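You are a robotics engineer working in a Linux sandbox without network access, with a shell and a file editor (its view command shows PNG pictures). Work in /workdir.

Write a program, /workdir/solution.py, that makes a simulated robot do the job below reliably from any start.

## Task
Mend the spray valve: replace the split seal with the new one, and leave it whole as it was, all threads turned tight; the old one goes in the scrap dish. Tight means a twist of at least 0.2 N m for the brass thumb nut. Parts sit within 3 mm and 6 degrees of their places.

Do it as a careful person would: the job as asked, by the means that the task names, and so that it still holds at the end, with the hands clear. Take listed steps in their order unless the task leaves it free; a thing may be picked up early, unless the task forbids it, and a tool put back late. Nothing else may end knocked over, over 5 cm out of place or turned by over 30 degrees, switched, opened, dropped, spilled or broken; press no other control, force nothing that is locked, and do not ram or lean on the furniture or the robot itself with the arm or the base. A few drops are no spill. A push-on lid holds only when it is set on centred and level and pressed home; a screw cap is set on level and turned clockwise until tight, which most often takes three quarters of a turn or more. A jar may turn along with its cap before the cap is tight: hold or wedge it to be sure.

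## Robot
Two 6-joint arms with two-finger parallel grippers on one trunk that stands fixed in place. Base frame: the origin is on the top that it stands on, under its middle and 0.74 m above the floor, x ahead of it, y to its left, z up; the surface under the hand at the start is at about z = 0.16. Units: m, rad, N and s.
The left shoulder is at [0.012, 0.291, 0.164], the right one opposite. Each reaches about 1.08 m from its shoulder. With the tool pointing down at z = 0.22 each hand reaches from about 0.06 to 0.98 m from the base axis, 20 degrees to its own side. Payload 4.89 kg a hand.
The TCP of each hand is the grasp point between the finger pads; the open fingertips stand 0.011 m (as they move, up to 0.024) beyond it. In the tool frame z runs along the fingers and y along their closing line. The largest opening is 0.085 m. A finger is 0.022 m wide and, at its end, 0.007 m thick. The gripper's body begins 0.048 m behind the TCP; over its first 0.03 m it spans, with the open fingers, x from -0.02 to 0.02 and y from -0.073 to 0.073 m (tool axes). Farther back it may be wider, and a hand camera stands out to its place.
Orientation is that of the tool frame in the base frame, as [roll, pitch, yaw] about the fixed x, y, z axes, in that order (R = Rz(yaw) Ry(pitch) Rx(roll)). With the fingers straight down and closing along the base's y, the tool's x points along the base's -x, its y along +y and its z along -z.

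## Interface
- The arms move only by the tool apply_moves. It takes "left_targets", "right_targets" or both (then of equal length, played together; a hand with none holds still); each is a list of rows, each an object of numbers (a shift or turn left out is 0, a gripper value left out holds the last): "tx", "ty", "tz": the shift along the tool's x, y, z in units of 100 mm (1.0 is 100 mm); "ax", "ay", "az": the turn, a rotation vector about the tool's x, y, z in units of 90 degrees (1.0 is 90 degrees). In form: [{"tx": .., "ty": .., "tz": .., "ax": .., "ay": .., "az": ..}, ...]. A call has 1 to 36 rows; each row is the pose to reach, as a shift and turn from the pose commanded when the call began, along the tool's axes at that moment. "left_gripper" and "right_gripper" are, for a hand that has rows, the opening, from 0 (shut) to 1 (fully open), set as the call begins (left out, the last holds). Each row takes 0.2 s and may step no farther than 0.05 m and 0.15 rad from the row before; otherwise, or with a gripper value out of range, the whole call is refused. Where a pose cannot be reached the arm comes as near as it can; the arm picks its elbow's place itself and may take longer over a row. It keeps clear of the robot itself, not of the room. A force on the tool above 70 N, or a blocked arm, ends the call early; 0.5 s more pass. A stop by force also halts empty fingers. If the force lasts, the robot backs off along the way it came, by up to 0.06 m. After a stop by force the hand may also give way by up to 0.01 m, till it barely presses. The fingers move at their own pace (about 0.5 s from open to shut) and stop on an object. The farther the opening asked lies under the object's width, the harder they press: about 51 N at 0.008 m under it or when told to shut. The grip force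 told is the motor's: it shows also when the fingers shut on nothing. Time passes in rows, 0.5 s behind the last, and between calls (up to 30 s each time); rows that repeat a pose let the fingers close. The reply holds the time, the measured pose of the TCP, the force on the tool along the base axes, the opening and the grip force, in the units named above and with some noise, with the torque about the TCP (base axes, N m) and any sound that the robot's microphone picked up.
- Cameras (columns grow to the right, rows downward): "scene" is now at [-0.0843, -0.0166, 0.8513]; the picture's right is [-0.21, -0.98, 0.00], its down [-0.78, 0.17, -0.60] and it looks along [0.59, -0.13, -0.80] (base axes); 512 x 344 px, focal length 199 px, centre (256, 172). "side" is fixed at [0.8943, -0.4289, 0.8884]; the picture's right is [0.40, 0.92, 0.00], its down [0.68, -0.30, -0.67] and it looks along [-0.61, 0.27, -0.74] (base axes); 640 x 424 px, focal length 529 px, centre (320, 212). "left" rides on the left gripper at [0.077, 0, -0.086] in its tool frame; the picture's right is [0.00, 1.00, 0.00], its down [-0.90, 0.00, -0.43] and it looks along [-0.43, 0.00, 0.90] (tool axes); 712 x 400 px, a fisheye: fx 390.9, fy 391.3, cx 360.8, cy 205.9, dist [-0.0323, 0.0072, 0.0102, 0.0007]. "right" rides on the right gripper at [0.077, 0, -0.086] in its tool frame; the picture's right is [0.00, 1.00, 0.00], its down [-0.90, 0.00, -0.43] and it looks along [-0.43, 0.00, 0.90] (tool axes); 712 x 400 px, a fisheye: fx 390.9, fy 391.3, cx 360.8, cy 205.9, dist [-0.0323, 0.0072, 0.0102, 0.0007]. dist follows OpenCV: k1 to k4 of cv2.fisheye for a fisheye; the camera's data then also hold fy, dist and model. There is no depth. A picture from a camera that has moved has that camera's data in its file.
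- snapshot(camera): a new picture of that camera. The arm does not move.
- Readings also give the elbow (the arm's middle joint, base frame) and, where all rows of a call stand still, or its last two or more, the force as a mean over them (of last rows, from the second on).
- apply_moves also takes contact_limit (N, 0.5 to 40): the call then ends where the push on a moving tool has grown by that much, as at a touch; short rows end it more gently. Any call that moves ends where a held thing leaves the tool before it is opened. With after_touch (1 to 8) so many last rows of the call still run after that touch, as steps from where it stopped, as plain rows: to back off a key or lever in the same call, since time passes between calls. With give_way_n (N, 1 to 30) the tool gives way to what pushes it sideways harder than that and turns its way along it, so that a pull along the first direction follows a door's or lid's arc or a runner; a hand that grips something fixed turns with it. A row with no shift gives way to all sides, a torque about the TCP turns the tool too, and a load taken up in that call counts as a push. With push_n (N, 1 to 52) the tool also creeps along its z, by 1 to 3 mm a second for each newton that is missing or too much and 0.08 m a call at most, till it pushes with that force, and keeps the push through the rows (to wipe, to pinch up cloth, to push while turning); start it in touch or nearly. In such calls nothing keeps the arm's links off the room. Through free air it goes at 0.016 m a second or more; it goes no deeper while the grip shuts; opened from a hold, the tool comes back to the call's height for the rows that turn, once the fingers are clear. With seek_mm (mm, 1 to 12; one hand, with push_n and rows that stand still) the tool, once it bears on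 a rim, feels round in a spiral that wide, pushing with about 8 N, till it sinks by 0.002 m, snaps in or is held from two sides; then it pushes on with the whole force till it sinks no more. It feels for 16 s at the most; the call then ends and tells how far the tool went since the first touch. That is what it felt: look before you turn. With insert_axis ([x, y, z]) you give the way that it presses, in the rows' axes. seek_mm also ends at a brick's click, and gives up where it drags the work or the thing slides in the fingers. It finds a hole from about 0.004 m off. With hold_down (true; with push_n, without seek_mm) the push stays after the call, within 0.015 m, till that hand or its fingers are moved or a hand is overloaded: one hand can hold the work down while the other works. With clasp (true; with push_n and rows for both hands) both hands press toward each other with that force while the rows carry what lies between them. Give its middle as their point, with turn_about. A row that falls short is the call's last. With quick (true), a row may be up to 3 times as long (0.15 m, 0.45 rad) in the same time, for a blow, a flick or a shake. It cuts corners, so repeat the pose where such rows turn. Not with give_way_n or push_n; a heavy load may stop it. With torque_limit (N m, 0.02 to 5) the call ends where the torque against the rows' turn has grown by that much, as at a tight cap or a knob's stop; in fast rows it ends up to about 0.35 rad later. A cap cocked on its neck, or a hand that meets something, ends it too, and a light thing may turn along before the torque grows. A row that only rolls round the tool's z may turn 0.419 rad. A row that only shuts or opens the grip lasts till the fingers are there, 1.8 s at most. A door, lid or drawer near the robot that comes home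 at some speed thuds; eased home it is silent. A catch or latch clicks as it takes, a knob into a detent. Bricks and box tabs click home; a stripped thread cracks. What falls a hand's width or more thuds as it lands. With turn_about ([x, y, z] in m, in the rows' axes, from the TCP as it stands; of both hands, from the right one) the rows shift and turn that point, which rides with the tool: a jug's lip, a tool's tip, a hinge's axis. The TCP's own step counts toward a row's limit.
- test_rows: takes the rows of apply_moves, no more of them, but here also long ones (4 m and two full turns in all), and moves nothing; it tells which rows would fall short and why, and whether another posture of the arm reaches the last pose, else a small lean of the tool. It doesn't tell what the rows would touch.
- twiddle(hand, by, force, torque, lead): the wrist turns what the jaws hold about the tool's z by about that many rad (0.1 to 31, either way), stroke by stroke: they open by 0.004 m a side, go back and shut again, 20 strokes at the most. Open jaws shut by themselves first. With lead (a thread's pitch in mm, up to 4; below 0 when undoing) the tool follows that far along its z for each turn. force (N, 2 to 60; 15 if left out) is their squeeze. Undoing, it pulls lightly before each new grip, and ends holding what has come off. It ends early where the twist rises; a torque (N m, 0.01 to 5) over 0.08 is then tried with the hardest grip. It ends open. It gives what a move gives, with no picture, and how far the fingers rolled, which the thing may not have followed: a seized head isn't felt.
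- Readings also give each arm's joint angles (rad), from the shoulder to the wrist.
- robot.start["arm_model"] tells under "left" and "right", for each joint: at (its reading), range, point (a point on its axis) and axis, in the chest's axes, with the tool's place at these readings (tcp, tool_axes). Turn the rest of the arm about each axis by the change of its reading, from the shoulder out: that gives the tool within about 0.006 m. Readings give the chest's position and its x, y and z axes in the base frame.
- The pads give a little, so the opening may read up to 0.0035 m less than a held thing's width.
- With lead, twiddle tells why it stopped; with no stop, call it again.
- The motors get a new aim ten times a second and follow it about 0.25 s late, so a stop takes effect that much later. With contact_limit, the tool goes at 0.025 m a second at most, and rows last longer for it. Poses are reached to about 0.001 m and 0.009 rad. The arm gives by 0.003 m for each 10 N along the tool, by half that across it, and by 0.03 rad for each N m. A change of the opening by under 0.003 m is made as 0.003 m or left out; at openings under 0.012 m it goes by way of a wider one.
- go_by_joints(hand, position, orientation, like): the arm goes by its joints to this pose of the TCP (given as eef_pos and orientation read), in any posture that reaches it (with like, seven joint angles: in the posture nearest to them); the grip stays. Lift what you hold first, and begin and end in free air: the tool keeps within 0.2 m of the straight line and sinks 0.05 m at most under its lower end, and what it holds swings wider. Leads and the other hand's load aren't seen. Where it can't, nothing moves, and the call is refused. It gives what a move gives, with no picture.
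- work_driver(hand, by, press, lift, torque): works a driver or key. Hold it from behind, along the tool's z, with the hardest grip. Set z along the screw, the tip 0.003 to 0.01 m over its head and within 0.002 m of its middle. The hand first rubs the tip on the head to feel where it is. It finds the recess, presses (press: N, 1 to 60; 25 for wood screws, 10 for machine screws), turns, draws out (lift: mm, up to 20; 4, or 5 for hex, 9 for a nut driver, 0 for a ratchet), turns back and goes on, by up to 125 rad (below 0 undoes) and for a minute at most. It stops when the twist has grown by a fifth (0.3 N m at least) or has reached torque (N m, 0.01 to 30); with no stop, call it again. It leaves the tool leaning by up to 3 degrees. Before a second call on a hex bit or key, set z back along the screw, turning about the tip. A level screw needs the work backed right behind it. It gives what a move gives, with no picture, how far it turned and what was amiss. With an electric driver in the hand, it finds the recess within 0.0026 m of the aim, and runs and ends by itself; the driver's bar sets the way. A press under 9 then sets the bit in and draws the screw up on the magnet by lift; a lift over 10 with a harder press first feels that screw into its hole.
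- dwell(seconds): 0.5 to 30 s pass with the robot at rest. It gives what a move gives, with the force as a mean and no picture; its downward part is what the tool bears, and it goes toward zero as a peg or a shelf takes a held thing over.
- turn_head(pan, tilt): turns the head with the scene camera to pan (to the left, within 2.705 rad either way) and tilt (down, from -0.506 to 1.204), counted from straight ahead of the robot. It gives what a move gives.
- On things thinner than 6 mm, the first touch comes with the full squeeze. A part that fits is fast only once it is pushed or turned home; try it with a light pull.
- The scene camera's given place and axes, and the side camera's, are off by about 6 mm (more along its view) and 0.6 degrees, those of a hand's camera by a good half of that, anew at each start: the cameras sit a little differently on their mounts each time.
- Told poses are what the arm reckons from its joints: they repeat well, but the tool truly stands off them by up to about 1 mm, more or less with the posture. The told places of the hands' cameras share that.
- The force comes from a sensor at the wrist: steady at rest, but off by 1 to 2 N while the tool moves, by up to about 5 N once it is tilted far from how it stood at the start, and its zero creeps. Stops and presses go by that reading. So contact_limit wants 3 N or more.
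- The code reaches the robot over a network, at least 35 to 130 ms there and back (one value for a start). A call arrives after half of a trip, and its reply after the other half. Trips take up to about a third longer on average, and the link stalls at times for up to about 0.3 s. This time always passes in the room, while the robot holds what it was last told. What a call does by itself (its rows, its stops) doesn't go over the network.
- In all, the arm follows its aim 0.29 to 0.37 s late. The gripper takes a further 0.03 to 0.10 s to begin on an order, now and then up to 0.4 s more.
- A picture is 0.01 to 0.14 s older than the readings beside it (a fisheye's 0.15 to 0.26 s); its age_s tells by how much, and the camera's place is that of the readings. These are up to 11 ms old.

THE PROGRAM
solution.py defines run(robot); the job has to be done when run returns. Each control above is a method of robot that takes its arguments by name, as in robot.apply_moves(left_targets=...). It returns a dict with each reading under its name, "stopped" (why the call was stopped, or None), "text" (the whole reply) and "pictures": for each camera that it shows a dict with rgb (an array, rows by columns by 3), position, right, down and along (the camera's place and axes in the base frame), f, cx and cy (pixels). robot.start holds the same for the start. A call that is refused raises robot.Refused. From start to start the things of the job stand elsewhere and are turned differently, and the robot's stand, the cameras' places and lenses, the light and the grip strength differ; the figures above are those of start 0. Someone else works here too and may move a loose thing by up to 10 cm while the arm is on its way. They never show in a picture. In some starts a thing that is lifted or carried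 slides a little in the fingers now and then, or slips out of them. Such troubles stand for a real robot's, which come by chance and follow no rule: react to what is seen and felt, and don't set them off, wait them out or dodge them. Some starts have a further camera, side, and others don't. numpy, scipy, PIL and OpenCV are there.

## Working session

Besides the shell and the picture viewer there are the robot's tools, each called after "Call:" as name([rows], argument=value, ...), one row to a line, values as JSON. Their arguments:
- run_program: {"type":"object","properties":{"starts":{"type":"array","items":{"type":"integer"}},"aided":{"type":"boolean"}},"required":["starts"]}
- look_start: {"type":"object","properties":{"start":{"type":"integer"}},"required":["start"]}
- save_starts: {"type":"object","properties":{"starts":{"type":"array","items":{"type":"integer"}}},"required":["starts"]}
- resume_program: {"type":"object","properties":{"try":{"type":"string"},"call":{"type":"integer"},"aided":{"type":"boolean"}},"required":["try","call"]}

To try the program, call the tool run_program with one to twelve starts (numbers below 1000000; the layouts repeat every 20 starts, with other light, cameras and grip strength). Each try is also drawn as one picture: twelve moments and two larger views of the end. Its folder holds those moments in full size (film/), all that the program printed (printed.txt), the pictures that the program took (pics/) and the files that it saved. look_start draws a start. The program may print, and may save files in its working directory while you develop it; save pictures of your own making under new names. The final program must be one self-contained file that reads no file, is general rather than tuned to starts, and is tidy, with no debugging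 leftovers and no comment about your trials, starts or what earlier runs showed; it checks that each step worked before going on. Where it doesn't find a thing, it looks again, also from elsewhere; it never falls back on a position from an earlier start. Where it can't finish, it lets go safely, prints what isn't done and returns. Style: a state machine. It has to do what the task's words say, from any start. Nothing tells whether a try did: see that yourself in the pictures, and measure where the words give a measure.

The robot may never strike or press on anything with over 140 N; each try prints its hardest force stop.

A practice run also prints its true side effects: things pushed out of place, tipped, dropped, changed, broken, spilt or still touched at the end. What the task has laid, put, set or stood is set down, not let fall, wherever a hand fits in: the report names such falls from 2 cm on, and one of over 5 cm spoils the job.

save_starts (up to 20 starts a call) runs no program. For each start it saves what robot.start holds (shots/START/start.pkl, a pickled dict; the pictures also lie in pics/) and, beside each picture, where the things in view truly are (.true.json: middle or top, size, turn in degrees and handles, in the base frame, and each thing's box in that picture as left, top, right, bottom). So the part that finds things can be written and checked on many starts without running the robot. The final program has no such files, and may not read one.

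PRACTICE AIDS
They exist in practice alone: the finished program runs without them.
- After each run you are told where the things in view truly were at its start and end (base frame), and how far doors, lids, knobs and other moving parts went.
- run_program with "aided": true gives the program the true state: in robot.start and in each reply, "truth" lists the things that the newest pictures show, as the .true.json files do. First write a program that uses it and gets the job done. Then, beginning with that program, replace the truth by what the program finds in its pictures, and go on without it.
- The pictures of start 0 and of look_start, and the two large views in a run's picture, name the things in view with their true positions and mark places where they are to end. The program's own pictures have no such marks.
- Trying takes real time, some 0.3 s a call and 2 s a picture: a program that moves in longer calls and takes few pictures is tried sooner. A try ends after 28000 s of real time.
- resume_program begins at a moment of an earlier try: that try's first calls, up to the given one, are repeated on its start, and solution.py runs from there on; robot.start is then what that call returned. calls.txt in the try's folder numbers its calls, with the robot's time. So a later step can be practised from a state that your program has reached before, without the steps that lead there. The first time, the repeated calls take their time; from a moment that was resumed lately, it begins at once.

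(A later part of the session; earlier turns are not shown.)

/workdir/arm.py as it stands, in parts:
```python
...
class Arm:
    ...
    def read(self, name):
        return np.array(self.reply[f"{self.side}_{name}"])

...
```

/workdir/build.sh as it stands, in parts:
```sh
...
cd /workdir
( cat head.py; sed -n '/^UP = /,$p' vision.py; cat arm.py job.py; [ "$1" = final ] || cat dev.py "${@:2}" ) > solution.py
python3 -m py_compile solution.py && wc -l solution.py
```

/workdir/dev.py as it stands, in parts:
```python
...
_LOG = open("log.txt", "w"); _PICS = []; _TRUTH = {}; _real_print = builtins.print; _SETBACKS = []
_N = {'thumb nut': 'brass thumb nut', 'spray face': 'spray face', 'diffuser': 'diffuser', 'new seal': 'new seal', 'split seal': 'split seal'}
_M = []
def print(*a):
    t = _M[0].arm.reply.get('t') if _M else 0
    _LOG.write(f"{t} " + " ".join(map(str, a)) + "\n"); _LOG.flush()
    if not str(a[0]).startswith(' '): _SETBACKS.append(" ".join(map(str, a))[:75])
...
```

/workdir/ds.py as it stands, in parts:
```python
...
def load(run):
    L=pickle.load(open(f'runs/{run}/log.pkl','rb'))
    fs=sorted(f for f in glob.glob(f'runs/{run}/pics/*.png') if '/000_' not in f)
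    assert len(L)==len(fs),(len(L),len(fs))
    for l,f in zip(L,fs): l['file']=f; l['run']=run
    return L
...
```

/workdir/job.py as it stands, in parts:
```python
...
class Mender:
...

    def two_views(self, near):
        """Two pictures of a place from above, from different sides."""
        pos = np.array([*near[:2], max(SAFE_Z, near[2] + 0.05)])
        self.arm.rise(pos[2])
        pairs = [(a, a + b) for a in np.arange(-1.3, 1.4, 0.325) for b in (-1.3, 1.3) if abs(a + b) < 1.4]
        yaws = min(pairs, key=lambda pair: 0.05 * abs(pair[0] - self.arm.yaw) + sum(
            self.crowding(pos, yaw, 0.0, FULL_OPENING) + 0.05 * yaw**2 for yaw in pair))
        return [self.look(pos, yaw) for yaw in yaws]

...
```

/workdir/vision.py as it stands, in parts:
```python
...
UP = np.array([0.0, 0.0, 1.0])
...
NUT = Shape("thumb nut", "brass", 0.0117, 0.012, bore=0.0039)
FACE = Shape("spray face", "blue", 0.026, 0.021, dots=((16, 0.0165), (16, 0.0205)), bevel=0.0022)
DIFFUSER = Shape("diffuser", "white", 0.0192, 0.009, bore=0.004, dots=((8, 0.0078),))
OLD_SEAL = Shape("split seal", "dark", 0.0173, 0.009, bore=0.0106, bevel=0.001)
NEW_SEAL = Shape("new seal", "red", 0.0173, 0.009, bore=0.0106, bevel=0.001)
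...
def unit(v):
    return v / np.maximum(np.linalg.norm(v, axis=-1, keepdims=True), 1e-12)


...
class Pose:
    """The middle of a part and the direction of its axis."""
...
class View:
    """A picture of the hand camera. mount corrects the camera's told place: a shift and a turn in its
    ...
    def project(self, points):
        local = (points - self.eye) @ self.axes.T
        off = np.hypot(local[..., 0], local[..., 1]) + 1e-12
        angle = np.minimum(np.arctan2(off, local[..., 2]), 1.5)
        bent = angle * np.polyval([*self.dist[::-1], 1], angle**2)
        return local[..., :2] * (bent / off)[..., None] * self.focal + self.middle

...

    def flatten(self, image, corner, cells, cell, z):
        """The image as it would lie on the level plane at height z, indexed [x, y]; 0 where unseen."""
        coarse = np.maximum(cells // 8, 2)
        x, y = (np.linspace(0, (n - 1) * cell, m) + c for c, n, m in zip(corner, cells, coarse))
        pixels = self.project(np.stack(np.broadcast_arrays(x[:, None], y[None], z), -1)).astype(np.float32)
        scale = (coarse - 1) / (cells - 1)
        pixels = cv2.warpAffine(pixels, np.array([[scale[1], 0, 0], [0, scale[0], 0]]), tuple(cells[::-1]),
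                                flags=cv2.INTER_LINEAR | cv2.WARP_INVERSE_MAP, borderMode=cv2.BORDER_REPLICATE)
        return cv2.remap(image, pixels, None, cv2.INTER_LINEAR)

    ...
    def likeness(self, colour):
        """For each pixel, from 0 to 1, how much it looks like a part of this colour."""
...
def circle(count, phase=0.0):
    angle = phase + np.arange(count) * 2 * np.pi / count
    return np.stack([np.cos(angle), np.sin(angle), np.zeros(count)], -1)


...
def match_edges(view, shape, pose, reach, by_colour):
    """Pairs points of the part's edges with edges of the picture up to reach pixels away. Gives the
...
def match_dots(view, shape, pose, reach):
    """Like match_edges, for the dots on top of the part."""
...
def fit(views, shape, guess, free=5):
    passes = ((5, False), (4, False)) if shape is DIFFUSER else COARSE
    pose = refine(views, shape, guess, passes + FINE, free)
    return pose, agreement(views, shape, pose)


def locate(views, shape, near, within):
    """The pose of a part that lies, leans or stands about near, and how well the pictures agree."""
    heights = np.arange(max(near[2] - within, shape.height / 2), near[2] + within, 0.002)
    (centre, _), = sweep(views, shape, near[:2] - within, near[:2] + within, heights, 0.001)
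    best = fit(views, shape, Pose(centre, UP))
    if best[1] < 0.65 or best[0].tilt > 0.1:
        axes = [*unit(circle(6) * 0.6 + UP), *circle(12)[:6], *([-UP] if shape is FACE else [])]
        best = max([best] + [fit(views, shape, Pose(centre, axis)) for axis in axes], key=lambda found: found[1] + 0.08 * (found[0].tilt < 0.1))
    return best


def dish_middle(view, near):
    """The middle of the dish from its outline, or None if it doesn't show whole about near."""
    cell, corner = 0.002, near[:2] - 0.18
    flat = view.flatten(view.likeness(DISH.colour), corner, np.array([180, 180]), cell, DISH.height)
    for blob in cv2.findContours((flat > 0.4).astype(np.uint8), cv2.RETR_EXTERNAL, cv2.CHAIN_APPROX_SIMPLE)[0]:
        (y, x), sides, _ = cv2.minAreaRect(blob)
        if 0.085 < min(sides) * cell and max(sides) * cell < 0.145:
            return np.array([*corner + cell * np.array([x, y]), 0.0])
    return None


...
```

```bash
cd /workdir; cut -c1-170 runs/014_start8/log.txt | sed -n '1,110p'
```

```text
0.0  == stow thumb nut call 0
2.4  == survey thumb nut call 4
18.1 survey (thumb nut): the pose is out of reach
18.1  == recover thumb nut call 10
20.8  == stow thumb nut call 12
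24.3  == survey thumb nut call 15
57.1    calib [134.0 -114.0 100.5] True [-2.4 0.0 -4.2 1.4 3.8 1.6 0.2 -0.5]
57.1    handle -140 true -142.0
57.1  == find thumb nut call 42
66.4    track True [126.8 -129.1 100.5]
66.4  == unscrew thumb nut call 48
68.6       51 [126.7 -128.6 137.7] F[1.1, 0.4, 0.0] T0.01 w0.04 g0.1 q1.206  
144.7       86 [126.7 -128.9 144.3] F[0.0, 1.0, -1.5] T-0.01 w0.0255 g44.0 q2.702  
149.1  == lay thumb nut call 87
149.1    park [240.0 -170.0 6.0] 0.40
151.6       89 [240.8 -169.6 24.0] F[0.4, 0.5, 0.8] T0.02 w0.0255 g44.4 q1.456 31 (left hand): the force on the to 
161.2  == find thumb nut call 91
166.1    examine [240.6 -169.7 9.6] -> [239.8 -168.7 4.0] t2 mark 0.44 true [241.0 -169.0 6.0] t0 pic 97
193.4    examine [240.0 -172.0 5.0] -> [240.4 -169.3 3.3] t1 mark 0.50 true [241.0 -169.0 6.0] t0 pic 119
198.8    examine [244.0 -156.0 29.0] -> [240.0 -168.8 4.1] t3 mark 0.46 true [241.0 -169.0 6.0] t0 pic 124
204.2    examine [246.0 -132.0 37.0] -> [239.7 -118.8 15.0] t13 mark 0.00 true [241.0 -169.0 6.0] t0 pic 129
209.3    examine [242.0 -188.0 45.0] -> [239.6 -169.1 5.7] t1 mark 0.54 true [241.0 -169.0 6.0] t0 pic 134
209.3  == find spray face call 134
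216.2    track True [126.7 -128.9 100.5]
216.2  == grasp spray face call 140
216.2    plan [126.7 -128.9 116.5] [ 0.  0. -0.]
219.6       143 [126.0 -128.2 116.7] F[-0.4, 0.8, -0.1] T0.02 w0.0693 g0.1 q1.203  
224.7       147 [126.0 -127.8 151.5] F[0.6, 0.7, -0.7] T0.01 w0.0517 g25.2 q1.203  
227.9  == lay spray face call 148
227.9    park [260.0 -280.0 10.5] -0.00
229.8       150 [258.5 -279.2 34.4] F[0.5, 0.9, 0.8] T0.02 w0.0517 g25.3 q1.105 28 (left hand): the force on the to 
239.5  == find spray face call 152
244.6    examine [259.3 -279.9 17.9] -> [258.5 -279.9 17.0] t1 mark 0.82 true [259.0 -279.0 18.0] t0 pic 158
244.6  == find diffuser call 158
250.8    track True [126.4 -128.9 103.5]
250.8  == grasp diffuser call 164
250.8    plan [126.4 -128.9 123.7] [ 0.  0. -0.]
253.2       167 [126.3 -129.0 123.7] F[-0.4, 0.4, 0.0] T0.02 w0.0557 g0.1 q1.201  
258.0       171 [126.1 -128.7 159.5] F[-0.1, 0.6, -1.2] T-0.01 w0.0372 g21.0 q1.203  
261.2  == lay diffuser call 172
261.2    park [300.0 -120.0 4.5] -0.00
262.9       174 [300.1 -120.3 24.9] F[0.1, -0.1, 1.0] T0.02 w0.0372 g20.5 q0.922 30 (left hand): the force on the to 
272.5  == find diffuser call 176
277.6    examine [300.2 -120.3 4.4] -> [301.1 -120.5 1.4] t4 mark 0.74 true [301.0 -120.0 5.0] t0 pic 182
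277.6  == find split seal call 182
283.4    track True [126.3 -128.9 96.8]
283.4  == grasp split seal call 188
283.4    plan [126.3 -128.9 115.7] [ 0.  0. -0.]
285.8       191 [126.0 -128.9 116.3] F[-0.5, 0.4, -0.3] T0.02 w0.0517 g0.0 q1.208  
291.4       195 [126.1 -128.7 150.9] F[-0.2, 0.2, -1.3] T0.0 w0.024 g6.0 q1.206  
294.4  == lay split seal call 196
296.5    dish [205.4 103.2 0.0] true [0.207, 0.103, 0.013]
297.5       200 [203.7 103.4 49.6] F[-0.5, 1.0, -0.3] T0.01 w0.0244 g6.1 q0.749  
305.4       201 [203.7 103.1 31.7] F[0.0, 0.5, -0.3] T0.01 w0.024 g5.5 q0.749 6 (left hand): the force on the too 
309.9  == find split seal call 203
315.1    examine [204.1 103.0 9.9] -> [203.2 102.6 6.1] t7 mark 0.80 true [204.0 103.0 9.0] t0 pic 209
315.1  == find new seal call 209
324.0    examine [198.0 -326.0 12.5] -> [198.5 -323.8 11.1] t4 mark 0.84 true [199.0 -323.0 13.0] t0 pic 215
324.0  == grasp new seal call 215
324.0    plan [198.5 -323.8 32.0] [-2.16  0.   -0.  ]
332.0       219 [198.1 -323.6 33.5] F[-0.3, 1.2, -0.2] T0.01 w0.0519 g0.0 q-0.946  
340.6       223 [198.3 -323.9 68.5] F[-0.2, 0.9, -0.4] T0.01 w0.0297 g1.7 q-0.955  
344.2  == fit new seal call 224
348.5    track True [126.4 -128.9 96.8]
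348.5    stud [126.4 -128.9 96.8] pic 226
348.5    held [-0.3 0.0 22.9] slant 0.0 w0.0297 g2.2
350.6       229 [126.2 -128.5 120.5] F[-0.2, 0.3, -0.6] T0.02 w0.0348 g31.1 q1.201 9 (left hand): the force on the too 
355.7  == find new seal call 231
360.8    examine [126.5 -128.5 97.6] -> [126.2 -129.1 94.2] t2 mark 0.53 true [127.0 -129.0 95.0] t0 pic 237
388.9    examine [124.0 -132.0 93.0] -> [126.2 -129.4 95.0] t1 mark 0.50 true [127.0 -129.0 95.0] t0 pic 259
394.3    examine [146.0 -154.0 125.0] -> [125.9 -129.3 94.4] t3 mark 0.54 true [127.0 -129.0 95.0] t0 pic 264
400.3    examine [146.0 -110.0 125.0] -> [126.4 -129.3 94.2] t4 mark 0.48 true [127.0 -129.0 95.0] t0 pic 269
406.4    examine [102.0 -156.0 61.0] -> [117.7 -147.9 87.8] t75 mark 0.12 true [127.0 -129.0 95.0] t0 pic 274
406.4  == find diffuser call 274
414.1    examine [301.1 -120.5 1.4] -> [300.1 -121.0 2.5] t2 mark 0.95 true [301.0 -120.0 5.0] t0 pic 280
414.1  == grasp diffuser call 280
414.1    plan [300.1 -121.0 22.7] [ 0.  0. -0.]
417.7       283 [299.8 -119.5 23.8] F[0.2, 1.3, -0.7] T0.02 w0.0561 g0.1 q0.932  
425.2 grasp (diffuser): it has been moved
425.2  == recover diffuser call 285
428.2  == find diffuser call 287
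432.9    examine [300.1 -121.0 2.5] -> [299.8 -120.6 2.9] t3 mark 0.93 true [301.0 -120.0 5.0] t0 pic 293
432.9  == grasp diffuser call 293
432.9    plan [299.8 -120.6 23.1] [ 0.  0. -0.]
436.5       296 [299.5 -119.5 24.1] F[0.2, 1.2, -0.7] T0.03 w0.0561 g0.1 q0.934  
444.1 grasp (diffuser): it has been moved
444.1  == recover diffuser call 298
447.0  == find diffuser call 300
451.7    examine [299.8 -120.6 2.9] -> [301.0 -120.7 0.6] t2 mark 0.62 true [301.0 -120.0 5.0] t0 pic 306
451.7  == grasp diffuser call 306
451.7    plan [301.0 -120.7 20.8] [ 0.  0. -0.]
456.6       309 [300.9 -119.7 21.7] F[0.6, 1.0, -0.1] T0.02 w0.0561 g0.0 q0.927  
464.1 grasp (diffuser): it has been moved
464.1  == recover diffuser call 311
467.1  == find diffuser call 313
471.8    examine [301.0 -120.7 0.6] -> [300.6 -120.7 0.6] t2 mark 0.72 true [301.0 -120.0 5.0] t0 pic 319
471.8  == grasp diffuser call 319
471.8    plan [300.6 -120.7 20.8] [ 0.  0. -0.]
476.6       322 [300.9 -119.6 21.8] F[0.2, 0.8, -0.3] T0.03 w0.0561 g0.1 q0.929  
484.1 grasp (diffuser): it has been moved
484.1  == recover diffuser call 324
487.1  == find diffuser call 326
491.8    examine [300.6 -120.7 0.6] -> [299.9 -120.6 2.6] t2 mark 0.93 true [301.0 -120.0 5.0] t0 pic 332
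491.8  == grasp diffuser call 332
491.8    plan [299.9 -120.6 22.8] [ 0.  0. -0.]
495.3       335 [300.0 -119.4 23.8] F[-0.8, 1.4, -0.7] T0.02 w0.0561 g0.0 q0.927  
502.9 grasp (diffuser): it has been moved
502.9  == recover diffuser call 337
505.8  == find diffuser call 339
510.5    examine [299.9 -120.6 2.6] -> [300.4 -121.0 0.5] t1 mark 0.92 true [301.0 -120.0 5.0] t0 pic 345
```

```bash
cd /workdir; cat > dd.py <<'E'
import pickle,glob,json,cv2,numpy as np
from vision import *
NAMES={'brass thumb nut':NUT,'spray face':FACE,'diffuser':DIFFUSER,'new seal':NEW_SEAL,'split seal':OLD_SEAL}
TN={'thumb nut':'brass thumb nut'}
def load(run):
    L=pickle.load(open(f'runs/{run}/log.pkl','rb'))
    fs=sorted((f for f in glob.glob(f'runs/{run}/pics/*.png') if '/000_' not in f), key=lambda f:int(f.split('/')[-1].split('_')[0]))
    assert len(L)==len(fs),(len(L),len(fs))
    for l,f in zip(L,fs): l['file']=f; l['run']=run
    return L
def picture(f):
    d=json.load(open(f[:-3]+'json')); d['rgb']=cv2.imread(f)[:,:,::-1].copy(); return d
def view(l,mount=None): return View(picture(l['file']),l['mount'] if mount is None else mount)
def draw(v,shape,pose,R=None,S=280,marks=True,text=None):
    c=v.project(pose.centre); R=R or int(shape.radius/np.linalg.norm(pose.centre-v.eye)*391*1.7+6)
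    A=np.array([[S/(2*R),0,S/2-c[0]*S/(2*R)],[0,S/(2*R),S/2-c[1]*S/(2*R)]])
    im=cv2.warpAffine(v.rgb.astype(np.uint8),A,(S,S),flags=cv2.INTER_CUBIC)[:,:,::-1].copy()
    if marks:
      for m,col in ((match_edges(v,shape,pose,1.5,False),(0,255,0)),(match_dots(v,shape,pose,1.5),(255,0,255))):
        p=v.project(pose.centre+m[0]@pose.frame)@A[:,:2].T+A[:,2]
        for q,w in zip(p,m[3]): cv2.circle(im,tuple(np.round(q*16).astype(int)),16,col if w>.3 else (0,0,255),-1,cv2.LINE_AA,4)
    if text: cv2.putText(im,str(text),(3,14),0,.45,(0,0,0),3); cv2.putText(im,str(text),(3,14),0,.45,(255,255,255),1)
    return im
def sheet(ims,out,cols=5):
    while len(ims)%cols: ims.append(ims[0]*0)
    cv2.imwrite(out,np.vstack([np.hstack(ims[i:i+cols]) for i in range(0,len(ims),cols)]))
def pairs(L):
    out=[]
    for a,b in zip(L,L[1:]):
        if 'two_views' in a['tag'] and 'two_views' in b['tag'] and b['call']-a['call']<=3 and np.linalg.norm(a['at']-b['at'])<.003 and not (out and out[-1][1] is a): out.append((a,b))
    return out
E
python3 - <<'E'
from dd import *
ims=[]
for run,calls in (('014_start0',(97,361,455)),('014_start8',(97,)),('014_start15',(97,))):
    L=load(run); P=[p for p in pairs(L) if p[0]['part']=='thumb nut' and 'examine' in p[0]['tag']]
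    sel=[p for p in P if p[1]['call'] in calls] or P[:1]
    if run=='014_start15': sel+=[p for p in P if p[1]['truth'].get('brass thumb nut',{'centre':[0,0,0]})['centre'][2]>.1][:1]
    for p in sel:
        for l in p:
            c=np.array(l['truth']['brass thumb nut']['centre']); v=view(l)
            ims+=[draw(v,NUT,Pose(c,UP),marks=False,S=240,text=f"{run[4:]} {l['call']}"),draw(v,NUT,Pose(c,UP),S=240)]
sheet(ims,'v/a.png',8)
print(pickle.load(open('mounts.pkl','rb')))
E
grep -n "calib\|examine" runs/014_start15/log.txt | head -40 | cut -c1-150
```

```text
{'009_start0': array([-0.00244121,  0.0011061 ,  0.00506882,  0.00647435, -0.00101131,
       -0.00333566]), '013_start8': array([-0.00260151, -0.00066259, -0.00374709,  0.00650327,  0.00130732,
       -0.00644849]), '013_start15': array([-0.0017128 , -0.00232045,  0.00947097, -0.00436358,  0.00062171,
        0.00239187]), '013_start36': array([ 0.00115406, -0.00119476, -0.00217723,  0.001617  , -0.01198431,
       -0.00312098]), '013_start29': array([ 0.00051004, -0.00094114, -0.00495682,  0.001337  , -0.00481437,
        0.0010024 ])}
7:60.7    calib [342.0 -14.0 100.5] True [-1.6 -2.2 9.4 -5.6 2.5 1.0 0.2 0.7]
18:180.5    examine [228.7 -40.8 10.4] -> [229.0 -39.8 3.9] t1 mark 0.53 true [229.0 -40.0 6.0] t0 pic 97
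19:209.2    examine [228.0 -40.0 5.0] -> [228.8 -40.2 5.4] t1 mark 0.40 true [229.0 -40.0 6.0] t0 pic 119
20:214.9    examine [232.0 -20.0 29.0] -> [229.3 -39.9 3.5] t2 mark 0.38 true [229.0 -40.0 6.0] t0 pic 124
21:220.7    examine [234.0 -4.0 45.0] -> [216.6 -22.1 61.4] t69 mark 0.05 true [229.0 -40.0 6.0] t0 pic 129
22:226.4    examine [238.0 12.0 61.0] -> [221.0 32.1 41.0] t0 mark 0.00 true [229.0 -40.0 6.0] t0 pic 134
33:263.3    examine [220.4 39.8 9.7] -> [220.8 39.5 9.1] t0 mark 0.94 true [220.0 39.0 10.0] t0 pic 158
44:298.6    examine [279.8 -169.5 12.2] -> [280.4 -169.5 11.3] t2 mark 0.95 true [280.0 -170.0 13.0] t0 pic 182
56:340.8    examine [337.3 268.3 10.5] -> [336.9 268.2 8.5] t1 mark 0.85 true [337.0 268.0 9.0] t0 pic 209
58:348.1    examine [340.0 -122.0 5.0] -> [339.2 -121.2 9.5] t19 mark 0.87 true [339.0 -121.0 10.0] t21 pic 215
67:388.1    examine [220.1 130.1 4.2] -> [220.3 129.6 3.2] t5 mark 0.76 true [220.0 130.0 5.0] t0 pic 234
78:423.3    examine [339.3 -17.8 92.7] -> [337.6 -18.5 94.6] t2 mark 0.53 true [337.0 -19.0 95.0] t0 pic 255
79:452.3    examine [338.0 -16.0 93.0] -> [337.9 -18.5 94.1] t2 mark 0.56 true [337.0 -19.0 95.0] t0 pic 277
80:458.2    examine [334.0 -40.0 109.0] -> [337.7 -18.5 94.4] t3 mark 0.56 true [337.0 -19.0 95.0] t0 pic 282
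81:464.4    examine [342.0 8.0 77.0] -> [337.7 -18.7 93.9] t2 mark 0.57 true [337.0 -19.0 95.0] t0 pic 287
82:470.5    examine [330.0 -66.0 133.0] -> [336.9 -20.8 94.5] t44 mark 0.40 true [337.0 -19.0 95.0] t0 pic 292
84:478.4    examine [280.4 -169.5 11.3] -> [280.8 -169.3 10.3] t1 mark 0.95 true [280.0 -170.0 13.0] t0 pic 298
95:512.1    examine [338.0 -18.8 103.5] -> [337.6 -18.8 103.6] t2 mark 0.87 true [338.0 -19.0 104.0] t0 pic 319
97:518.5    examine [220.8 39.5 9.1] -> [220.6 39.5 9.0] t0 mark 0.93 true [220.0 39.0 10.0] t0 pic 325
104:537.2    examine [220.6 39.5 9.0] -> [200.6 40.5 20.5] t0 mark 0.00 true [194.0 118.0 10.0] t0 pic 338
105:564.1    examine [194.0 118.0 13.0] -> [194.0 117.6 9.9] t0 mark 0.91 true [194.0 118.0 10.0] t0 pic 360
116:596.8    examine [338.2 -18.6 100.9] -> [338.3 -18.6 100.5] t0 mark 0.80 true [338.0 -19.0 101.0] t0 pic 381
118:602.8    examine [229.0 -39.8 3.9] -> [229.1 -39.6 3.7] t0 mark 0.36 true [229.0 -40.0 6.0] t0 pic 387
119:630.5    examine [228.0 -42.0 5.0] -> [229.7 -40.2 5.0] t4 mark 0.35 true [229.0 -40.0 6.0] t0 pic 409
120:636.2    examine [232.0 -26.0 21.0] -> [229.1 -39.7 3.5] t1 mark 0.51 true [229.0 -40.0 6.0] t0 pic 414
121:641.7    examine [234.0 -10.0 37.0] -> [229.2 -35.9 12.9] t74 mark 0.18 true [229.0 -40.0 6.0] t0 pic 419
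122:647.4    examine [236.0 6.0 53.0] -> [214.9 -20.2 64.3] t72 mark 0.06 true [229.0 -40.0 6.0] t0 pic 424
133:678.3    examine [337.8 -18.3 123.1] -> [338.2 -18.4 123.0] t2 mark 0.47 true [338.0 -19.0 123.0] t0 pic 445
134:706.6    examine [338.0 -18.0 125.0] -> [339.4 -18.3 123.5] t28 mark 0.35 true [338.0 -19.0 123.0] t0 pic 467
135:712.4    examine [346.0 -4.0 101.0] -> [337.9 -18.3 123.2] t0 mark 0.46 true [338.0 -19.0 123.0] t0 pic 472
136:718.1    examine [340.0 -34.0 109.0] -> [338.2 -18.7 123.7] t2 mark 0.47 true [338.0 -19.0 123.0] t0 pic 477
137:724.4    examine [308.0 98.0 13.0] -> [312.6 116.2 11.1] t79 mark 0.21 true [338.0 -19.0 123.0] t0 pic 482
158:829.8    examine [338.2 -18.4 123.0] -> [338.7 -18.9 115.5] t18 mark 0.39 true [337.0 -19.0 117.0] t0 pic 539
159:857.2    examine [338.0 -16.0 117.0] -> [337.0 -18.8 117.1] t1 mark 0.49 true [337.0 -19.0 117.0] t0 pic 561
160:863.3    examine [344.0 0.0 85.0] -> [338.6 -18.2 116.8] t21 mark 0.36 true [337.0 -19.0 117.0] t0 pic 566
161:869.2    examine [340.0 -36.0 101.0] -> [336.7 -19.2 117.4] t2 mark 0.47 true [337.0 -19.0 117.0] t0 pic 571
162:875.8    examine [308.0 98.0 13.0] -> [312.6 116.5 11.0] t80 mark 0.21 true [337.0 -19.0 117.0] t0 pic 576
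172:980.9    examine [336.1 -19.3 123.1] -> [336.4 -18.7 123.4] t1 mark 0.48 true [337.0 -19.0 123.0] t0 pic 628
173:1009.3    examine [338.0 -18.0 125.0] -> [338.6 -18.4 122.5] t27 mark 0.38 true [337.0 -19.0 123.0] t0 pic 650
174:1015.2    examine [344.0 -2.0 93.0] -> [337.3 -18.7 125.0] t31 mark 0.34 true [337.0 -19.0 123.0] t0 pic 655
```

View /workdir/v/a.png

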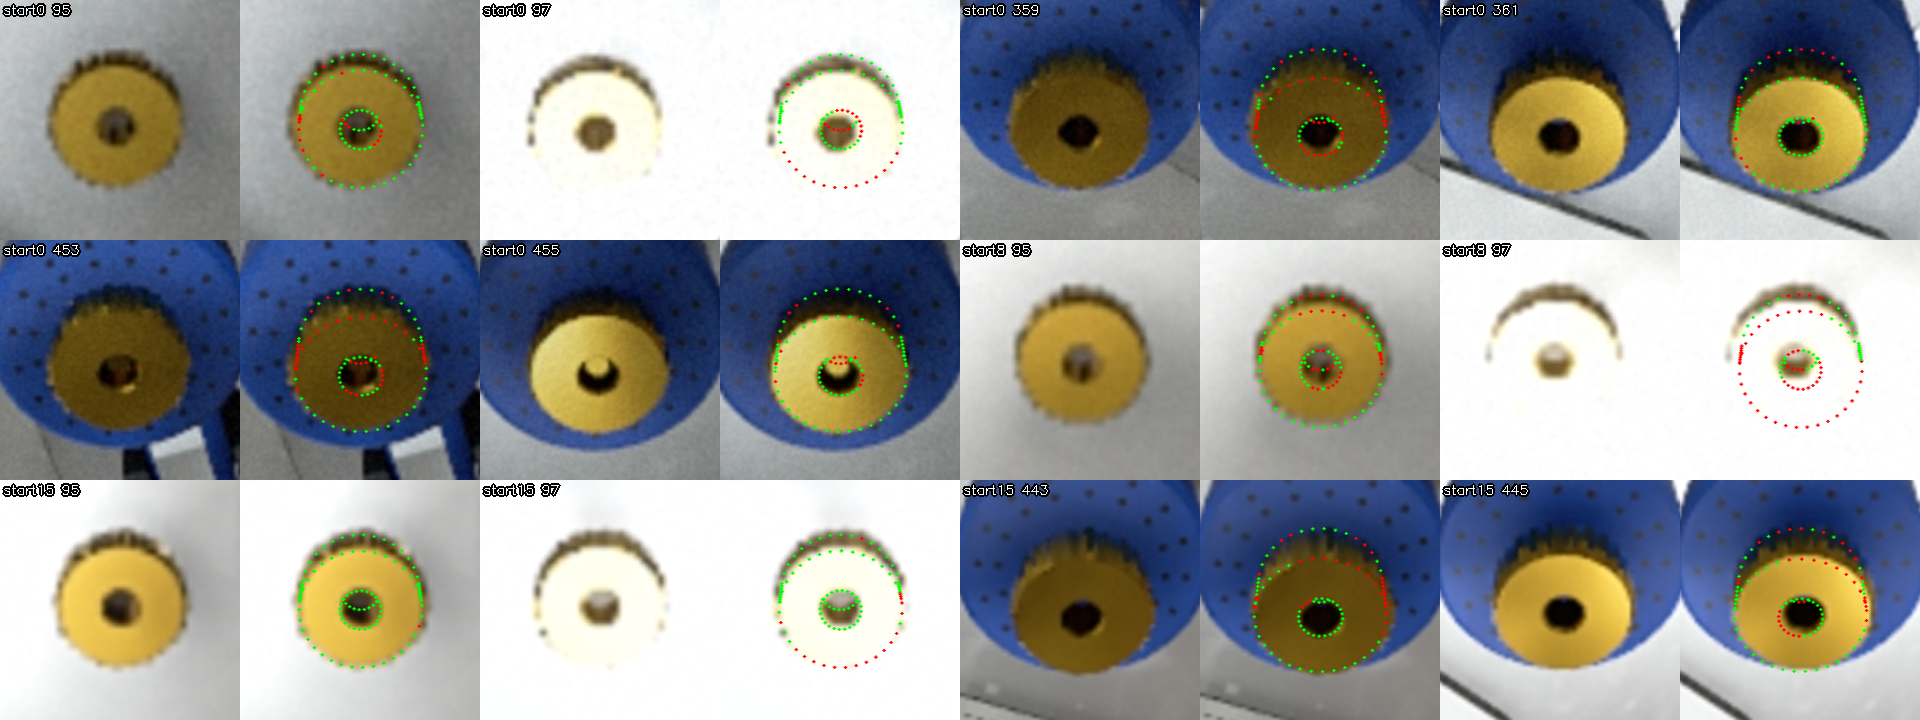

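```bash
cd /workdir; python3 - <<'E'
from dd import *
for run in ('014_start0','014_start8','014_start15'):
    L=load(run)
    for l in L[:16]: print(l['call'],l['tag'][:3],np.round(l['at'],3),np.round(l['ori'],2))
    print()
E
head -16 runs/014_start0/calls.txt; head -8 runs/014_start15/log.txt; sed -n 96,117p runs/014_start15/log.txt | cut -c1-170;  sed -n 57,78p runs/014_start15/log.txt | cut -c1-170
```

```text
7 ['overview', 'survey', 'g'] [0.37 0.17 0.32] [ 3.14 -0.44 -3.14]
9 ['overview', 'survey', 'g'] [ 0.369 -0.07   0.32 ] [ 3.14 -0.44 -3.14]
18 ['overview', 'survey', 'g'] [0.329 0.27  0.25 ] [-3.14 -0.6   3.14]
20 ['overview', 'survey', 'g'] [0.33 0.07 0.25] [ 3.14 -0.6  -3.14]
22 ['overview', 'survey', 'g'] [ 0.33 -0.13  0.25] [ 3.14 -0.6  -3.14]
24 ['overview', 'survey', 'g'] [ 0.33 -0.33  0.25] [ 3.14 -0.6  -3.14]
26 ['overview', 'survey', 'g'] [ 0.33 -0.33  0.25] [-3.14 -0.1  -3.14]
28 ['overview', 'survey', 'g'] [ 0.33  -0.13   0.251] [-3.14 -0.1  -3.14]
30 ['overview', 'survey', 'g'] [0.33 0.07 0.25] [-3.14 -0.1  -3.14]
32 ['overview', 'survey', 'g'] [0.329 0.27  0.25 ] [-3.14 -0.1  -3.14]
34 ['calibrate_at', 'g', 'survey'] [ 0.266 -0.114  0.23 ] [-3.14 -0.    3.14]
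36 ['calibrate_at', 'g', 'survey'] [ 0.266 -0.112  0.151] [ 3.14 -0.   -1.74]
38 ['calibrate_at', 'g', 'survey'] [ 0.266 -0.112  0.151] [-3.14 -0.   -3.14]
40 ['calibrate_at', 'g', 'survey'] [ 0.266 -0.112  0.151] [ 3.14 -0.    1.74]
42 ['calibrate_at', 'g', 'survey'] [ 0.266 -0.113  0.151] [-3.14 -0.    0.34]
46 ['two_views', 'sight_valve', 'sight'] [ 0.271 -0.115  0.165] [-3.14 -0.    2.17]

7 ['overview', 'survey', 'g'] [0.37 0.17 0.32] [-3.14 -0.44 -3.14]
9 ['overview', 'survey', 'g'] [ 0.37 -0.07  0.32] [ 3.14 -0.44 -3.14]
18 ['overview', 'survey', 'g'] [0.33 0.27 0.25] [-3.14 -0.6   3.14]
20 ['overview', 'survey', 'g'] [0.331 0.07  0.25 ] [-3.14 -0.6   3.14]
22 ['overview', 'survey', 'g'] [ 0.33  -0.129  0.25 ] [-3.14 -0.6   3.14]
24 ['overview', 'survey', 'g'] [ 0.33  -0.329  0.25 ] [-3.14 -0.6   3.14]
26 ['overview', 'survey', 'g'] [ 0.33  -0.33   0.251] [-3.14 -0.1   3.14]
28 ['overview', 'survey', 'g'] [ 0.33  -0.129  0.25 ] [-3.14 -0.1   3.14]
30 ['overview', 'survey', 'g'] [0.33  0.071 0.25 ] [-3.14 -0.1   3.14]
32 ['overview', 'survey', 'g'] [0.33 0.27 0.25] [-3.14 -0.1   3.14]
34 ['calibrate_at', 'g', 'survey'] [ 0.134 -0.114  0.23 ] [ 3.14 -0.    3.14]
36 ['calibrate_at', 'g', 'survey'] [ 0.129 -0.126  0.15 ] [-3.14 -0.   -1.74]
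38 ['calibrate_at', 'g', 'survey'] [ 0.129 -0.126  0.15 ] [-3.14  0.    3.14]
40 ['calibrate_at', 'g', 'survey'] [ 0.129 -0.126  0.15 ] [-3.14  0.    1.74]
42 ['calibrate_at', 'g', 'survey'] [ 0.129 -0.126  0.15 ] [-3.14  0.    0.34]
46 ['two_views', 'sight_valve', 'sight'] [ 0.127 -0.129  0.165] [-3.14  0.    1.84]

7 ['overview', 'survey', 'g'] [0.37 0.17 0.32] [ 3.14 -0.44 -3.14]
9 ['overview', 'survey', 'g'] [ 0.37  -0.07   0.319] [ 3.14 -0.44 -3.14]
18 ['overview', 'survey', 'g'] [0.328 0.27  0.249] [-3.14 -0.61 -3.14]
20 ['overview', 'survey', 'g'] [0.329 0.07  0.25 ] [ 3.14 -0.6  -3.14]
22 ['overview', 'survey', 'g'] [ 0.329 -0.13   0.249] [ 3.14 -0.6  -3.14]
24 ['overview', 'survey', 'g'] [ 0.33 -0.33  0.25] [-3.14 -0.6  -3.14]
26 ['overview', 'survey', 'g'] [ 0.33  -0.33   0.251] [-3.14 -0.1  -3.14]
28 ['overview', 'survey', 'g'] [ 0.33 -0.13  0.25] [-3.14 -0.1  -3.14]
30 ['overview', 'survey', 'g'] [0.329 0.07  0.25 ] [-3.13 -0.1   3.14]
32 ['overview', 'survey', 'g'] [0.328 0.27  0.249] [-3.14 -0.11  3.14]
34 ['calibrate_at', 'g', 'survey'] [ 0.341 -0.014  0.229] [-3.14 -0.    3.14]
36 ['calibrate_at', 'g', 'survey'] [ 0.338 -0.015  0.15 ] [ 3.14 -0.   -1.74]
38 ['calibrate_at', 'g', 'survey'] [ 0.338 -0.015  0.15 ] [ 3.14 -0.   -3.14]
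40 ['calibrate_at', 'g', 'survey'] [ 0.338 -0.015  0.15 ] [-3.14 -0.    1.74]
42 ['calibrate_at', 'g', 'survey'] [ 0.338 -0.015  0.15 ] [-3.14  0.    0.35]
46 ['two_views', 'sight_valve', 'sight'] [ 0.338 -0.018  0.165] [ 3.14 -0.    2.17]

1 1.7 s apply_moves
2 3.0 s apply_moves
3 7.9 s apply_moves
4 10.2 s apply_moves
5 11.1 s apply_moves
6 13.2 s apply_moves
7 13.2 s snapshot
8 15.3 s apply_moves
9 15.4 s snapshot
10 17.4 s apply_moves
11 19.1 s apply_moves
12 20.0 s apply_moves
13 20.9 s apply_moves
14 22.4 s apply_moves
15 23.5 s apply_moves
16 24.4 s apply_moves
0.0  == stow thumb nut call 0
2.4  == survey thumb nut call 4
21.4 survey (thumb nut): the pose is out of reach
21.4  == recover thumb nut call 10
23.4  == stow thumb nut call 12
27.1  == survey thumb nut call 15
60.7    calib [342.0 -14.0 100.5] True [-1.6 -2.2 9.4 -5.6 2.5 1.0 0.2 0.7]
60.7    handle -70 true -76.0
512.1  == find spray face call 319
518.5    examine [220.8 39.5 9.1] -> [220.6 39.5 9.0] t0 mark 0.93 true [220.0 39.0 10.0] t0 pic 325
518.5  == grasp spray face call 325
518.5    plan [220.6 39.5 25.0] [ 0.  0. -0.]
521.2       328 [220.5 39.9 24.5] F[0.5, -1.3, -0.5] T0.02 w0.0696 g0.0 q0.836  
528.9 grasp (spray face): it has been moved
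528.9  == recover spray face call 330
532.0  == find spray face call 332
537.2    examine [220.6 39.5 9.0] -> [200.6 40.5 20.5] t0 mark 0.00 true [194.0 118.0 10.0] t0 pic 338
564.1    examine [194.0 118.0 13.0] -> [194.0 117.6 9.9] t0 mark 0.91 true [194.0 118.0 10.0] t0 pic 360
564.1  == grasp spray face call 360
564.1    plan [194.0 117.6 25.9] [ 0.  0. -0.]
567.8       363 [194.3 117.9 25.9] F[0.6, -0.9, -0.3] T0.01 w0.0696 g0.1 q0.731  
577.0       367 [194.0 118.2 60.4] F[0.2, -1.0, -1.1] T0.0 w0.0504 g17.5 q0.733  
580.9  == fit spray face call 368
583.1    track True [337.5 -18.7 103.5]
583.1    stud [338.1 -18.5 114.2] pic 370
583.1    held [0.5 -0.1 15.5] slant 0.0 w0.0504 g17.5
585.6       373 [338.7 -18.5 116.4] F[1.1, -0.9, 0.2] T0.0 w0.0504 g17.7 q0.742 9 (left hand): the force on the too 
591.2  == find spray face call 375
596.8    examine [338.2 -18.6 100.9] -> [338.3 -18.6 100.5] t0 mark 0.80 true [338.0 -19.0 101.0] t0 pic 381
596.8  == find thumb nut call 381
340.8  == find new seal call 209
348.1    examine [340.0 -122.0 5.0] -> [339.2 -121.2 9.5] t19 mark 0.87 true [339.0 -121.0 10.0] t21 pic 215
348.1  == grasp new seal call 215
348.1    plan [339.2 -118.6 28.3] [ 1.57  0.14 -0.2 ]
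353.8       218 [339.3 -118.3 30.4] F[-0.1, -1.0, 0.5] T0.02 w0.0519 g0.0 q2.403  
363.1       222 [339.4 -118.2 65.1] F[-0.3, -1.2, -0.3] T0.0 w0.0297 g2.1 q2.403  
368.3  == lay new seal call 224
368.3    park [220.0 130.0 4.5] -0.00
371.9       226 [215.7 129.9 25.2] F[0.4, -0.6, 1.2] T0.05 w0.0297 g2.8 q0.757 31 (left hand): the force on the to 
382.2  == find new seal call 228
388.1    examine [220.1 130.1 4.2] -> [220.3 129.6 3.2] t5 mark 0.76 true [220.0 130.0 5.0] t0 pic 234
388.1  == grasp new seal call 234
388.1    plan [220.3 129.6 24.2] [ 0.  0. -0.]
393.4       237 [220.9 129.5 24.0] F[0.3, -0.8, -0.4] T0.01 w0.0516 g0.1 q0.654  
403.3       241 [220.4 129.3 59.0] F[0.4, -0.6, -0.9] T0.0 w0.0273 g3.7 q0.654  
407.2  == fit new seal call 242
409.4    track True [338.3 -18.3 96.8]
409.4    stud [338.3 -18.3 96.8] pic 244
409.4    held [-0.9 0.4 20.9] slant 0.0 w0.0273 g3.6
411.8       247 [338.4 -18.2 113.6] F[0.5, -0.7, 0.3] T0.02 w0.0345 g19.0 q0.749 9 (left hand): the force on the too 
417.7  == find new seal call 249
423.3    examine [339.3 -17.8 92.7] -> [337.6 -18.5 94.6] t2 mark 0.53 true [337.0 -19.0 95.0] t0 pic 255
```

```bash
cd /workdir; python3 - <<'E'
from dd import *
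ims=[]
for run in ('014_start0','014_start8','014_start15'):
    L=load(run)
    for l in [L[3],L[7]]+[x for x in L if x['call'] in (95,97)]:
        im=cv2.imread(l['file']); ims.append(cv2.resize(im,(480,270)))
sheet(ims,'v/a.png',4)
E
```

```text
(no output)
```

View /workdir/v/a.png

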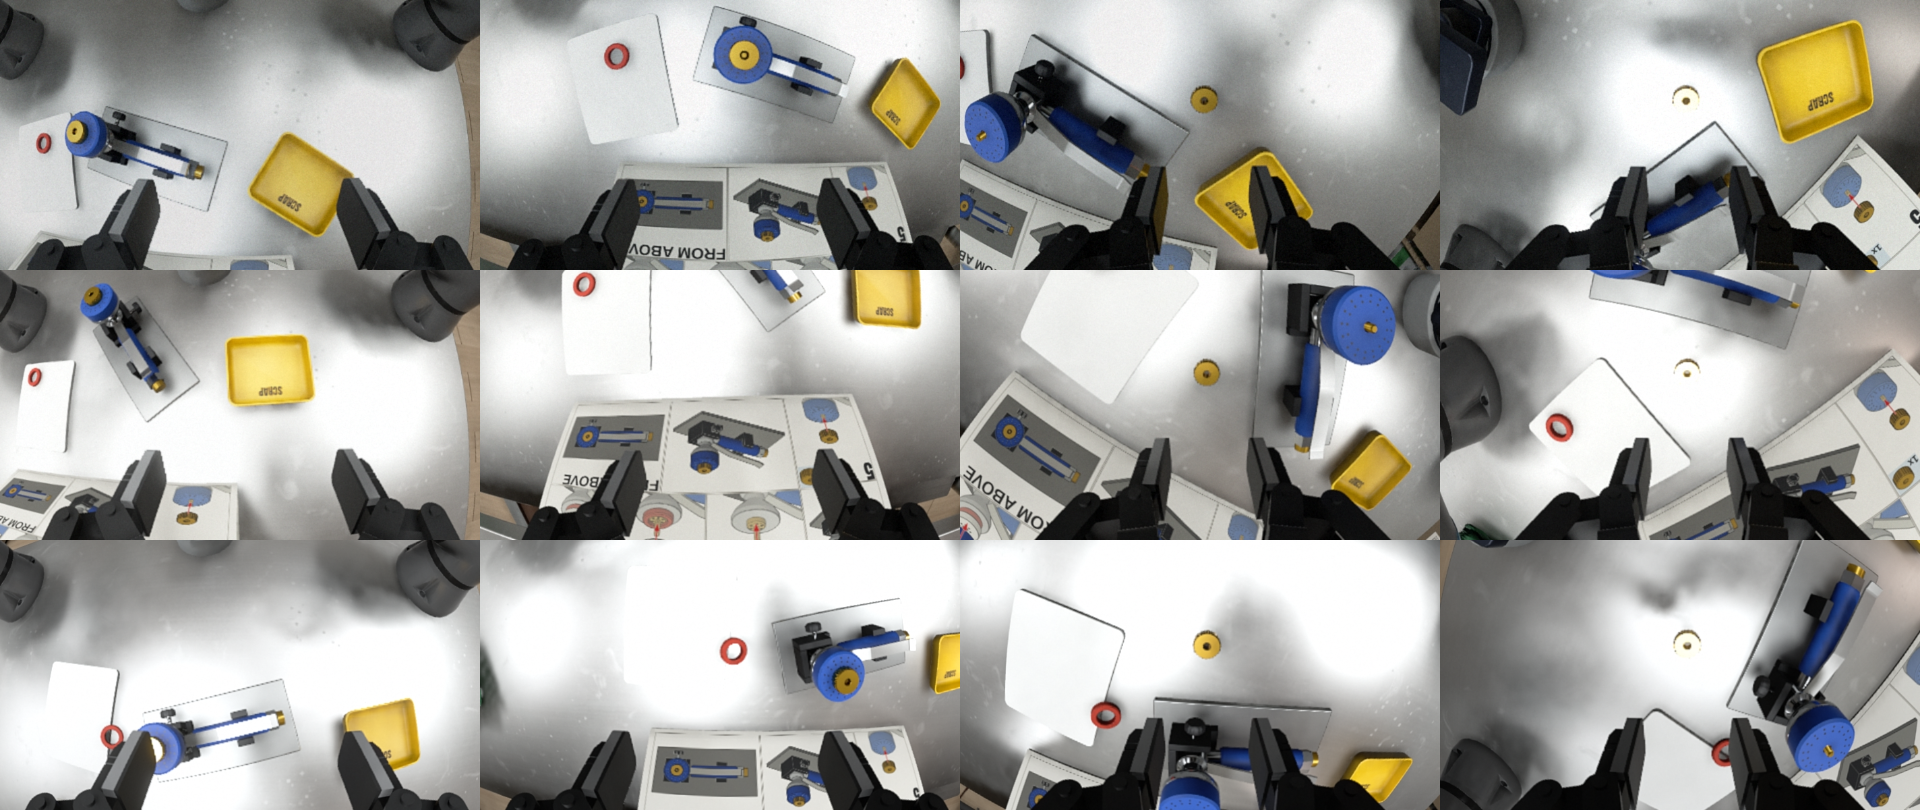

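```bash
cd /workdir; python3 - <<'E'
s=open('vision.py').read()
a=s.index('    best = fit(views, shape, Pose(centre, UP))\n'); b=s.index('def dish_middle')
s=s[:a]+'''    flat = [fit(views, shape, Pose(centre, axis), 3) for axis in ((UP, -UP) if shape is FACE else (UP,))]
    flat = max(flat, key=lambda found: found[1])
    tilted = [fit(views, shape, flat[0])]
    if flat[1] < 0.7:
        tilted += [fit(views, shape, Pose(centre, axis)) for axis in (*unit(circle(6) * 0.6 + UP), *circle(12)[:6])]
    tilted = max(tilted, key=lambda found: found[1])
    return tilted if tilted[1] > flat[1] + 0.08 and abs(tilted[0].axis[2]) < 0.994 else flat


'''+s[b:]
s=s.replace('''    def flatten(self''','''    def glare(self, point):
        """The share of the picture round a point that is blown out."""
        patch = cv2.getRectSubPix(self.rgb, (41, 41), tuple(self.project(point)))
        return float(np.mean(patch.min(2) > 240))

    def flatten(self''')
open('vision.py','w').write(s)
E
cat > t_loc.py <<'E'
from dd import *
import sys,time,vision,dataclasses
def cases(runs,part=None,maxn=4):
    for run in runs:
        L=load(run); seen={}
        for a,b in pairs(L):
            if 'examine' not in a['tag'] or (part and a['part']!=part): continue
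            name=TN.get(a['part'],a['part']); T=b['truth'].get(name) or a['truth'].get(name)
            if not T or np.linalg.norm(np.array(T['centre'][:2])-a['at'][:2])>.015: continue
            k=(name,round(T['centre'][2],3)); seen[k]=seen.get(k,0)+1
            if seen[k]<=maxn: yield run,a,b,NAMES[name],T
if __name__=='__main__':
  for run,a,b,shape,T in cases(sys.argv[1:],maxn=2):
    V=[view(a),view(b)]; c=np.array(T['centre']); t0=time.time()
    p,s=locate(V,shape,c+[.003,-.002,.002],.02)
    print(run[4:],b['call'],shape.name[:8],c[2],np.round((p.centre-c)*1e3,1),'tilt',round(np.degrees(p.tilt)),T['tilt'],'mark',round(s,2),'glare',[round(v.glare(c),2) for v in V],f'{time.time()-t0:.1f}s')
E
python3 t_loc.py 014_start0 014_start8 014_start15
```

```text
start0 97 thumb nu 0.006 [-0.4 -0.8 -0.1] tilt 0 0 mark 0.34 glare [0.0, 0.45] 1.7s
start0 119 thumb nu 0.006 [-1.1 -0.9  2.6] tilt 0 0 mark 0.74 glare [0.05, 0.0] 0.2s
start0 143 spray fa 0.018 [ 0.1 -0.4 -0.3] tilt 0 0 mark 0.9 glare [0.0, 0.0] 0.3s
start0 167 diffuser 0.005 [-0.2 -0.2  0.1] tilt 0 0 mark 0.95 glare [0.39, 0.0] 0.3s
start0 194 split se 0.009 [ 0.1 -0.4  0.1] tilt 0 0 mark 0.85 glare [0.01, 0.0] 0.3s
start0 200 new seal 0.013 [-0.8 -0.5  1.2] tilt 0 0 mark 0.89 glare [0.0, 0.0] 0.3s
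start0 221 new seal 0.095 [-0.9 -0.3 -0.1] tilt 0 0 mark 0.54 glare [0.0, 0.0] 1.6s
start0 243 new seal 0.095 [-0.5 -0.3 -1. ] tilt 0 0 mark 0.52 glare [0.0, 0.0] 1.6s
start0 264 diffuser 0.005 [ 0.2 -0.  -1. ] tilt 0 0 mark 0.94 glare [0.04, 0.0] 0.3s
start0 285 diffuser 0.104 [-0.5 -0.9 -0.5] tilt 0 0 mark 0.81 glare [0.0, 0.0] 0.4s
start0 291 spray fa 0.018 [-0.  -0.5 -0.2] tilt 0 0 mark 0.9 glare [0.0, 0.0] 0.4s
start0 312 spray fa 0.101 [-0.4 -0.7 -0.2] tilt 0 0 mark 0.75 glare [0.0, 0.0] 0.4s
start0 361 thumb nu 0.123 [-0.3 -0.3 -0.1] tilt 0 0 mark 0.48 glare [0.0, 0.0] 1.8s
start0 383 thumb nu 0.123 [-0.3 -0.5  0.1] tilt 0 0 mark 0.45 glare [0.0, 0.0] 1.7s
start0 455 thumb nu 0.117 [1.  0.  0.8] tilt 26 0 mark 0.39 glare [0.0, 0.0] 1.7s
start0 477 thumb nu 0.117 [1.6 0.1 0. ] tilt 29 0 mark 0.38 glare [0.0, 0.0] 1.7s
start8 97 thumb nu 0.006 [-1.2  0.2 -2.4] tilt 0 0 mark 0.42 glare [0.0, 0.74] 1.7s
start8 119 thumb nu 0.006 [-0.6 -0.3 -2.5] tilt 0 0 mark 0.5 glare [0.39, 0.0] 1.6s
start8 158 spray fa 0.018 [-0.6 -0.9 -0.9] tilt 0 0 mark 0.87 glare [0.0, 0.0] 0.4s
start8 182 diffuser 0.005 [-0.5 -0.8 -3.2] tilt 0 0 mark 0.94 glare [0.0, 0.0] 0.3s
start8 209 split se 0.009 [-1.  -0.5 -3.7] tilt 0 0 mark 0.71 glare [0.0, 0.01] 0.3s
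start8 215 new seal 0.013 [-0.5 -0.9 -1.5] tilt 0 0 mark 0.88 glare [0.0, 0.0] 0.2s
start8 237 new seal 0.095 [-0.9 -0.1 -0.9] tilt 0 0 mark 0.5 glare [0.0, 0.0] 1.7s
start8 259 new seal 0.095 [-0.9 -0.5  0.1] tilt 0 0 mark 0.5 glare [0.01, 0.0] 1.7s
start8 280 diffuser 0.005 [-0.8 -0.8 -2.6] tilt 0 0 mark 0.95 glare [0.66, 0.0] 0.3s
start15 97 thumb nu 0.006 [ 0.1  0.2 -2.2] tilt 0 0 mark 0.52 glare [0.05, 0.47] 1.7s
start15 119 thumb nu 0.006 [-0.2 -0.1 -0.7] tilt 0 0 mark 0.4 glare [0.28, 0.0] 1.6s
start15 158 spray fa 0.01 [ 0.8  0.4 -0.9] tilt 0 0 mark 0.94 glare [0.0, 0.0] 0.3s
start15 182 diffuser 0.013 [ 0.3  0.4 -1.8] tilt 0 0 mark 0.96 glare [0.52, 0.05] 0.4s
start15 209 split se 0.009 [-0.1  0.3 -0.5] tilt 0 0 mark 0.85 glare [0.0, 0.01] 0.3s
start15 215 new seal 0.01 [ 0.2 -0.2 -0.5] tilt 19 21 mark 0.87 glare [0.0, 0.0] 1.5s
start15 234 new seal 0.005 [ 0.4 -0.3 -1.4] tilt 0 0 mark 0.78 glare [0.41, 0.0] 0.2s
start15 255 new seal 0.095 [ 0.5  0.6 -0.4] tilt 0 0 mark 0.52 glare [0.0, 0.0] 1.6s
start15 277 new seal 0.095 [ 0.7  0.5 -0.7] tilt 0 0 mark 0.55 glare [0.0, 0.0] 1.6s
start15 298 diffuser 0.013 [ 0.8  0.6 -2.7] tilt 0 0 mark 0.95 glare [0.69, 0.56] 0.3s
start15 319 diffuser 0.104 [-0.4  0.3 -0.4] tilt 0 0 mark 0.87 glare [0.0, 0.01] 0.4s
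start15 325 spray fa 0.01 [ 0.5  0.5 -0.9] tilt 0 0 mark 0.93 glare [0.0, 0.0] 0.3s
start15 381 spray fa 0.101 [ 0.3  0.4 -0.5] tilt 0 0 mark 0.79 glare [0.0, 0.0] 0.3s
start15 445 thumb nu 0.123 [-0.2  0.9  0.4] tilt 0 0 mark 0.5 glare [0.0, 0.0] 1.7s
start15 467 thumb nu 0.123 [-0.1  0.4  0.5] tilt 0 0 mark 0.52 glare [0.0, 0.0] 1.7s
start15 539 thumb nu 0.117 [-0.3  0.1  0. ] tilt 0 0 mark 0.47 glare [0.0, 0.0] 1.7s
start15 561 thumb nu 0.117 [-0.2  0.2  0.2] tilt 0 0 mark 0.5 glare [0.0, 0.0] 1.7s
```

```bash
cd /workdir; python3 - <<'E'
from t_loc import *
ims=[]
for run,a,b,shape,T in cases(['014_start0','014_start15'],maxn=1):
    if T['centre'][2]>.09 and shape in (NUT,NEW_SEAL):
        V=[view(a),view(b)]; c=np.array(T['centre'])
        p,s=fit(V,shape,Pose(c,UP),3)
        for v in V:
            ims+=[draw(v,shape,p,S=240,text=f"{s:.2f} {np.round((p.centre-c)*1e3,1)}")]
            w=view(a if v is V[0] else b); w.rgb=np.repeat(v.likeness(shape.colour)[...,None],3,2)*255
            ims+=[draw(w,shape,p,S=240,marks=False)]
sheet(ims,'v/a.png',8)
E
```

```text
(no output)
```

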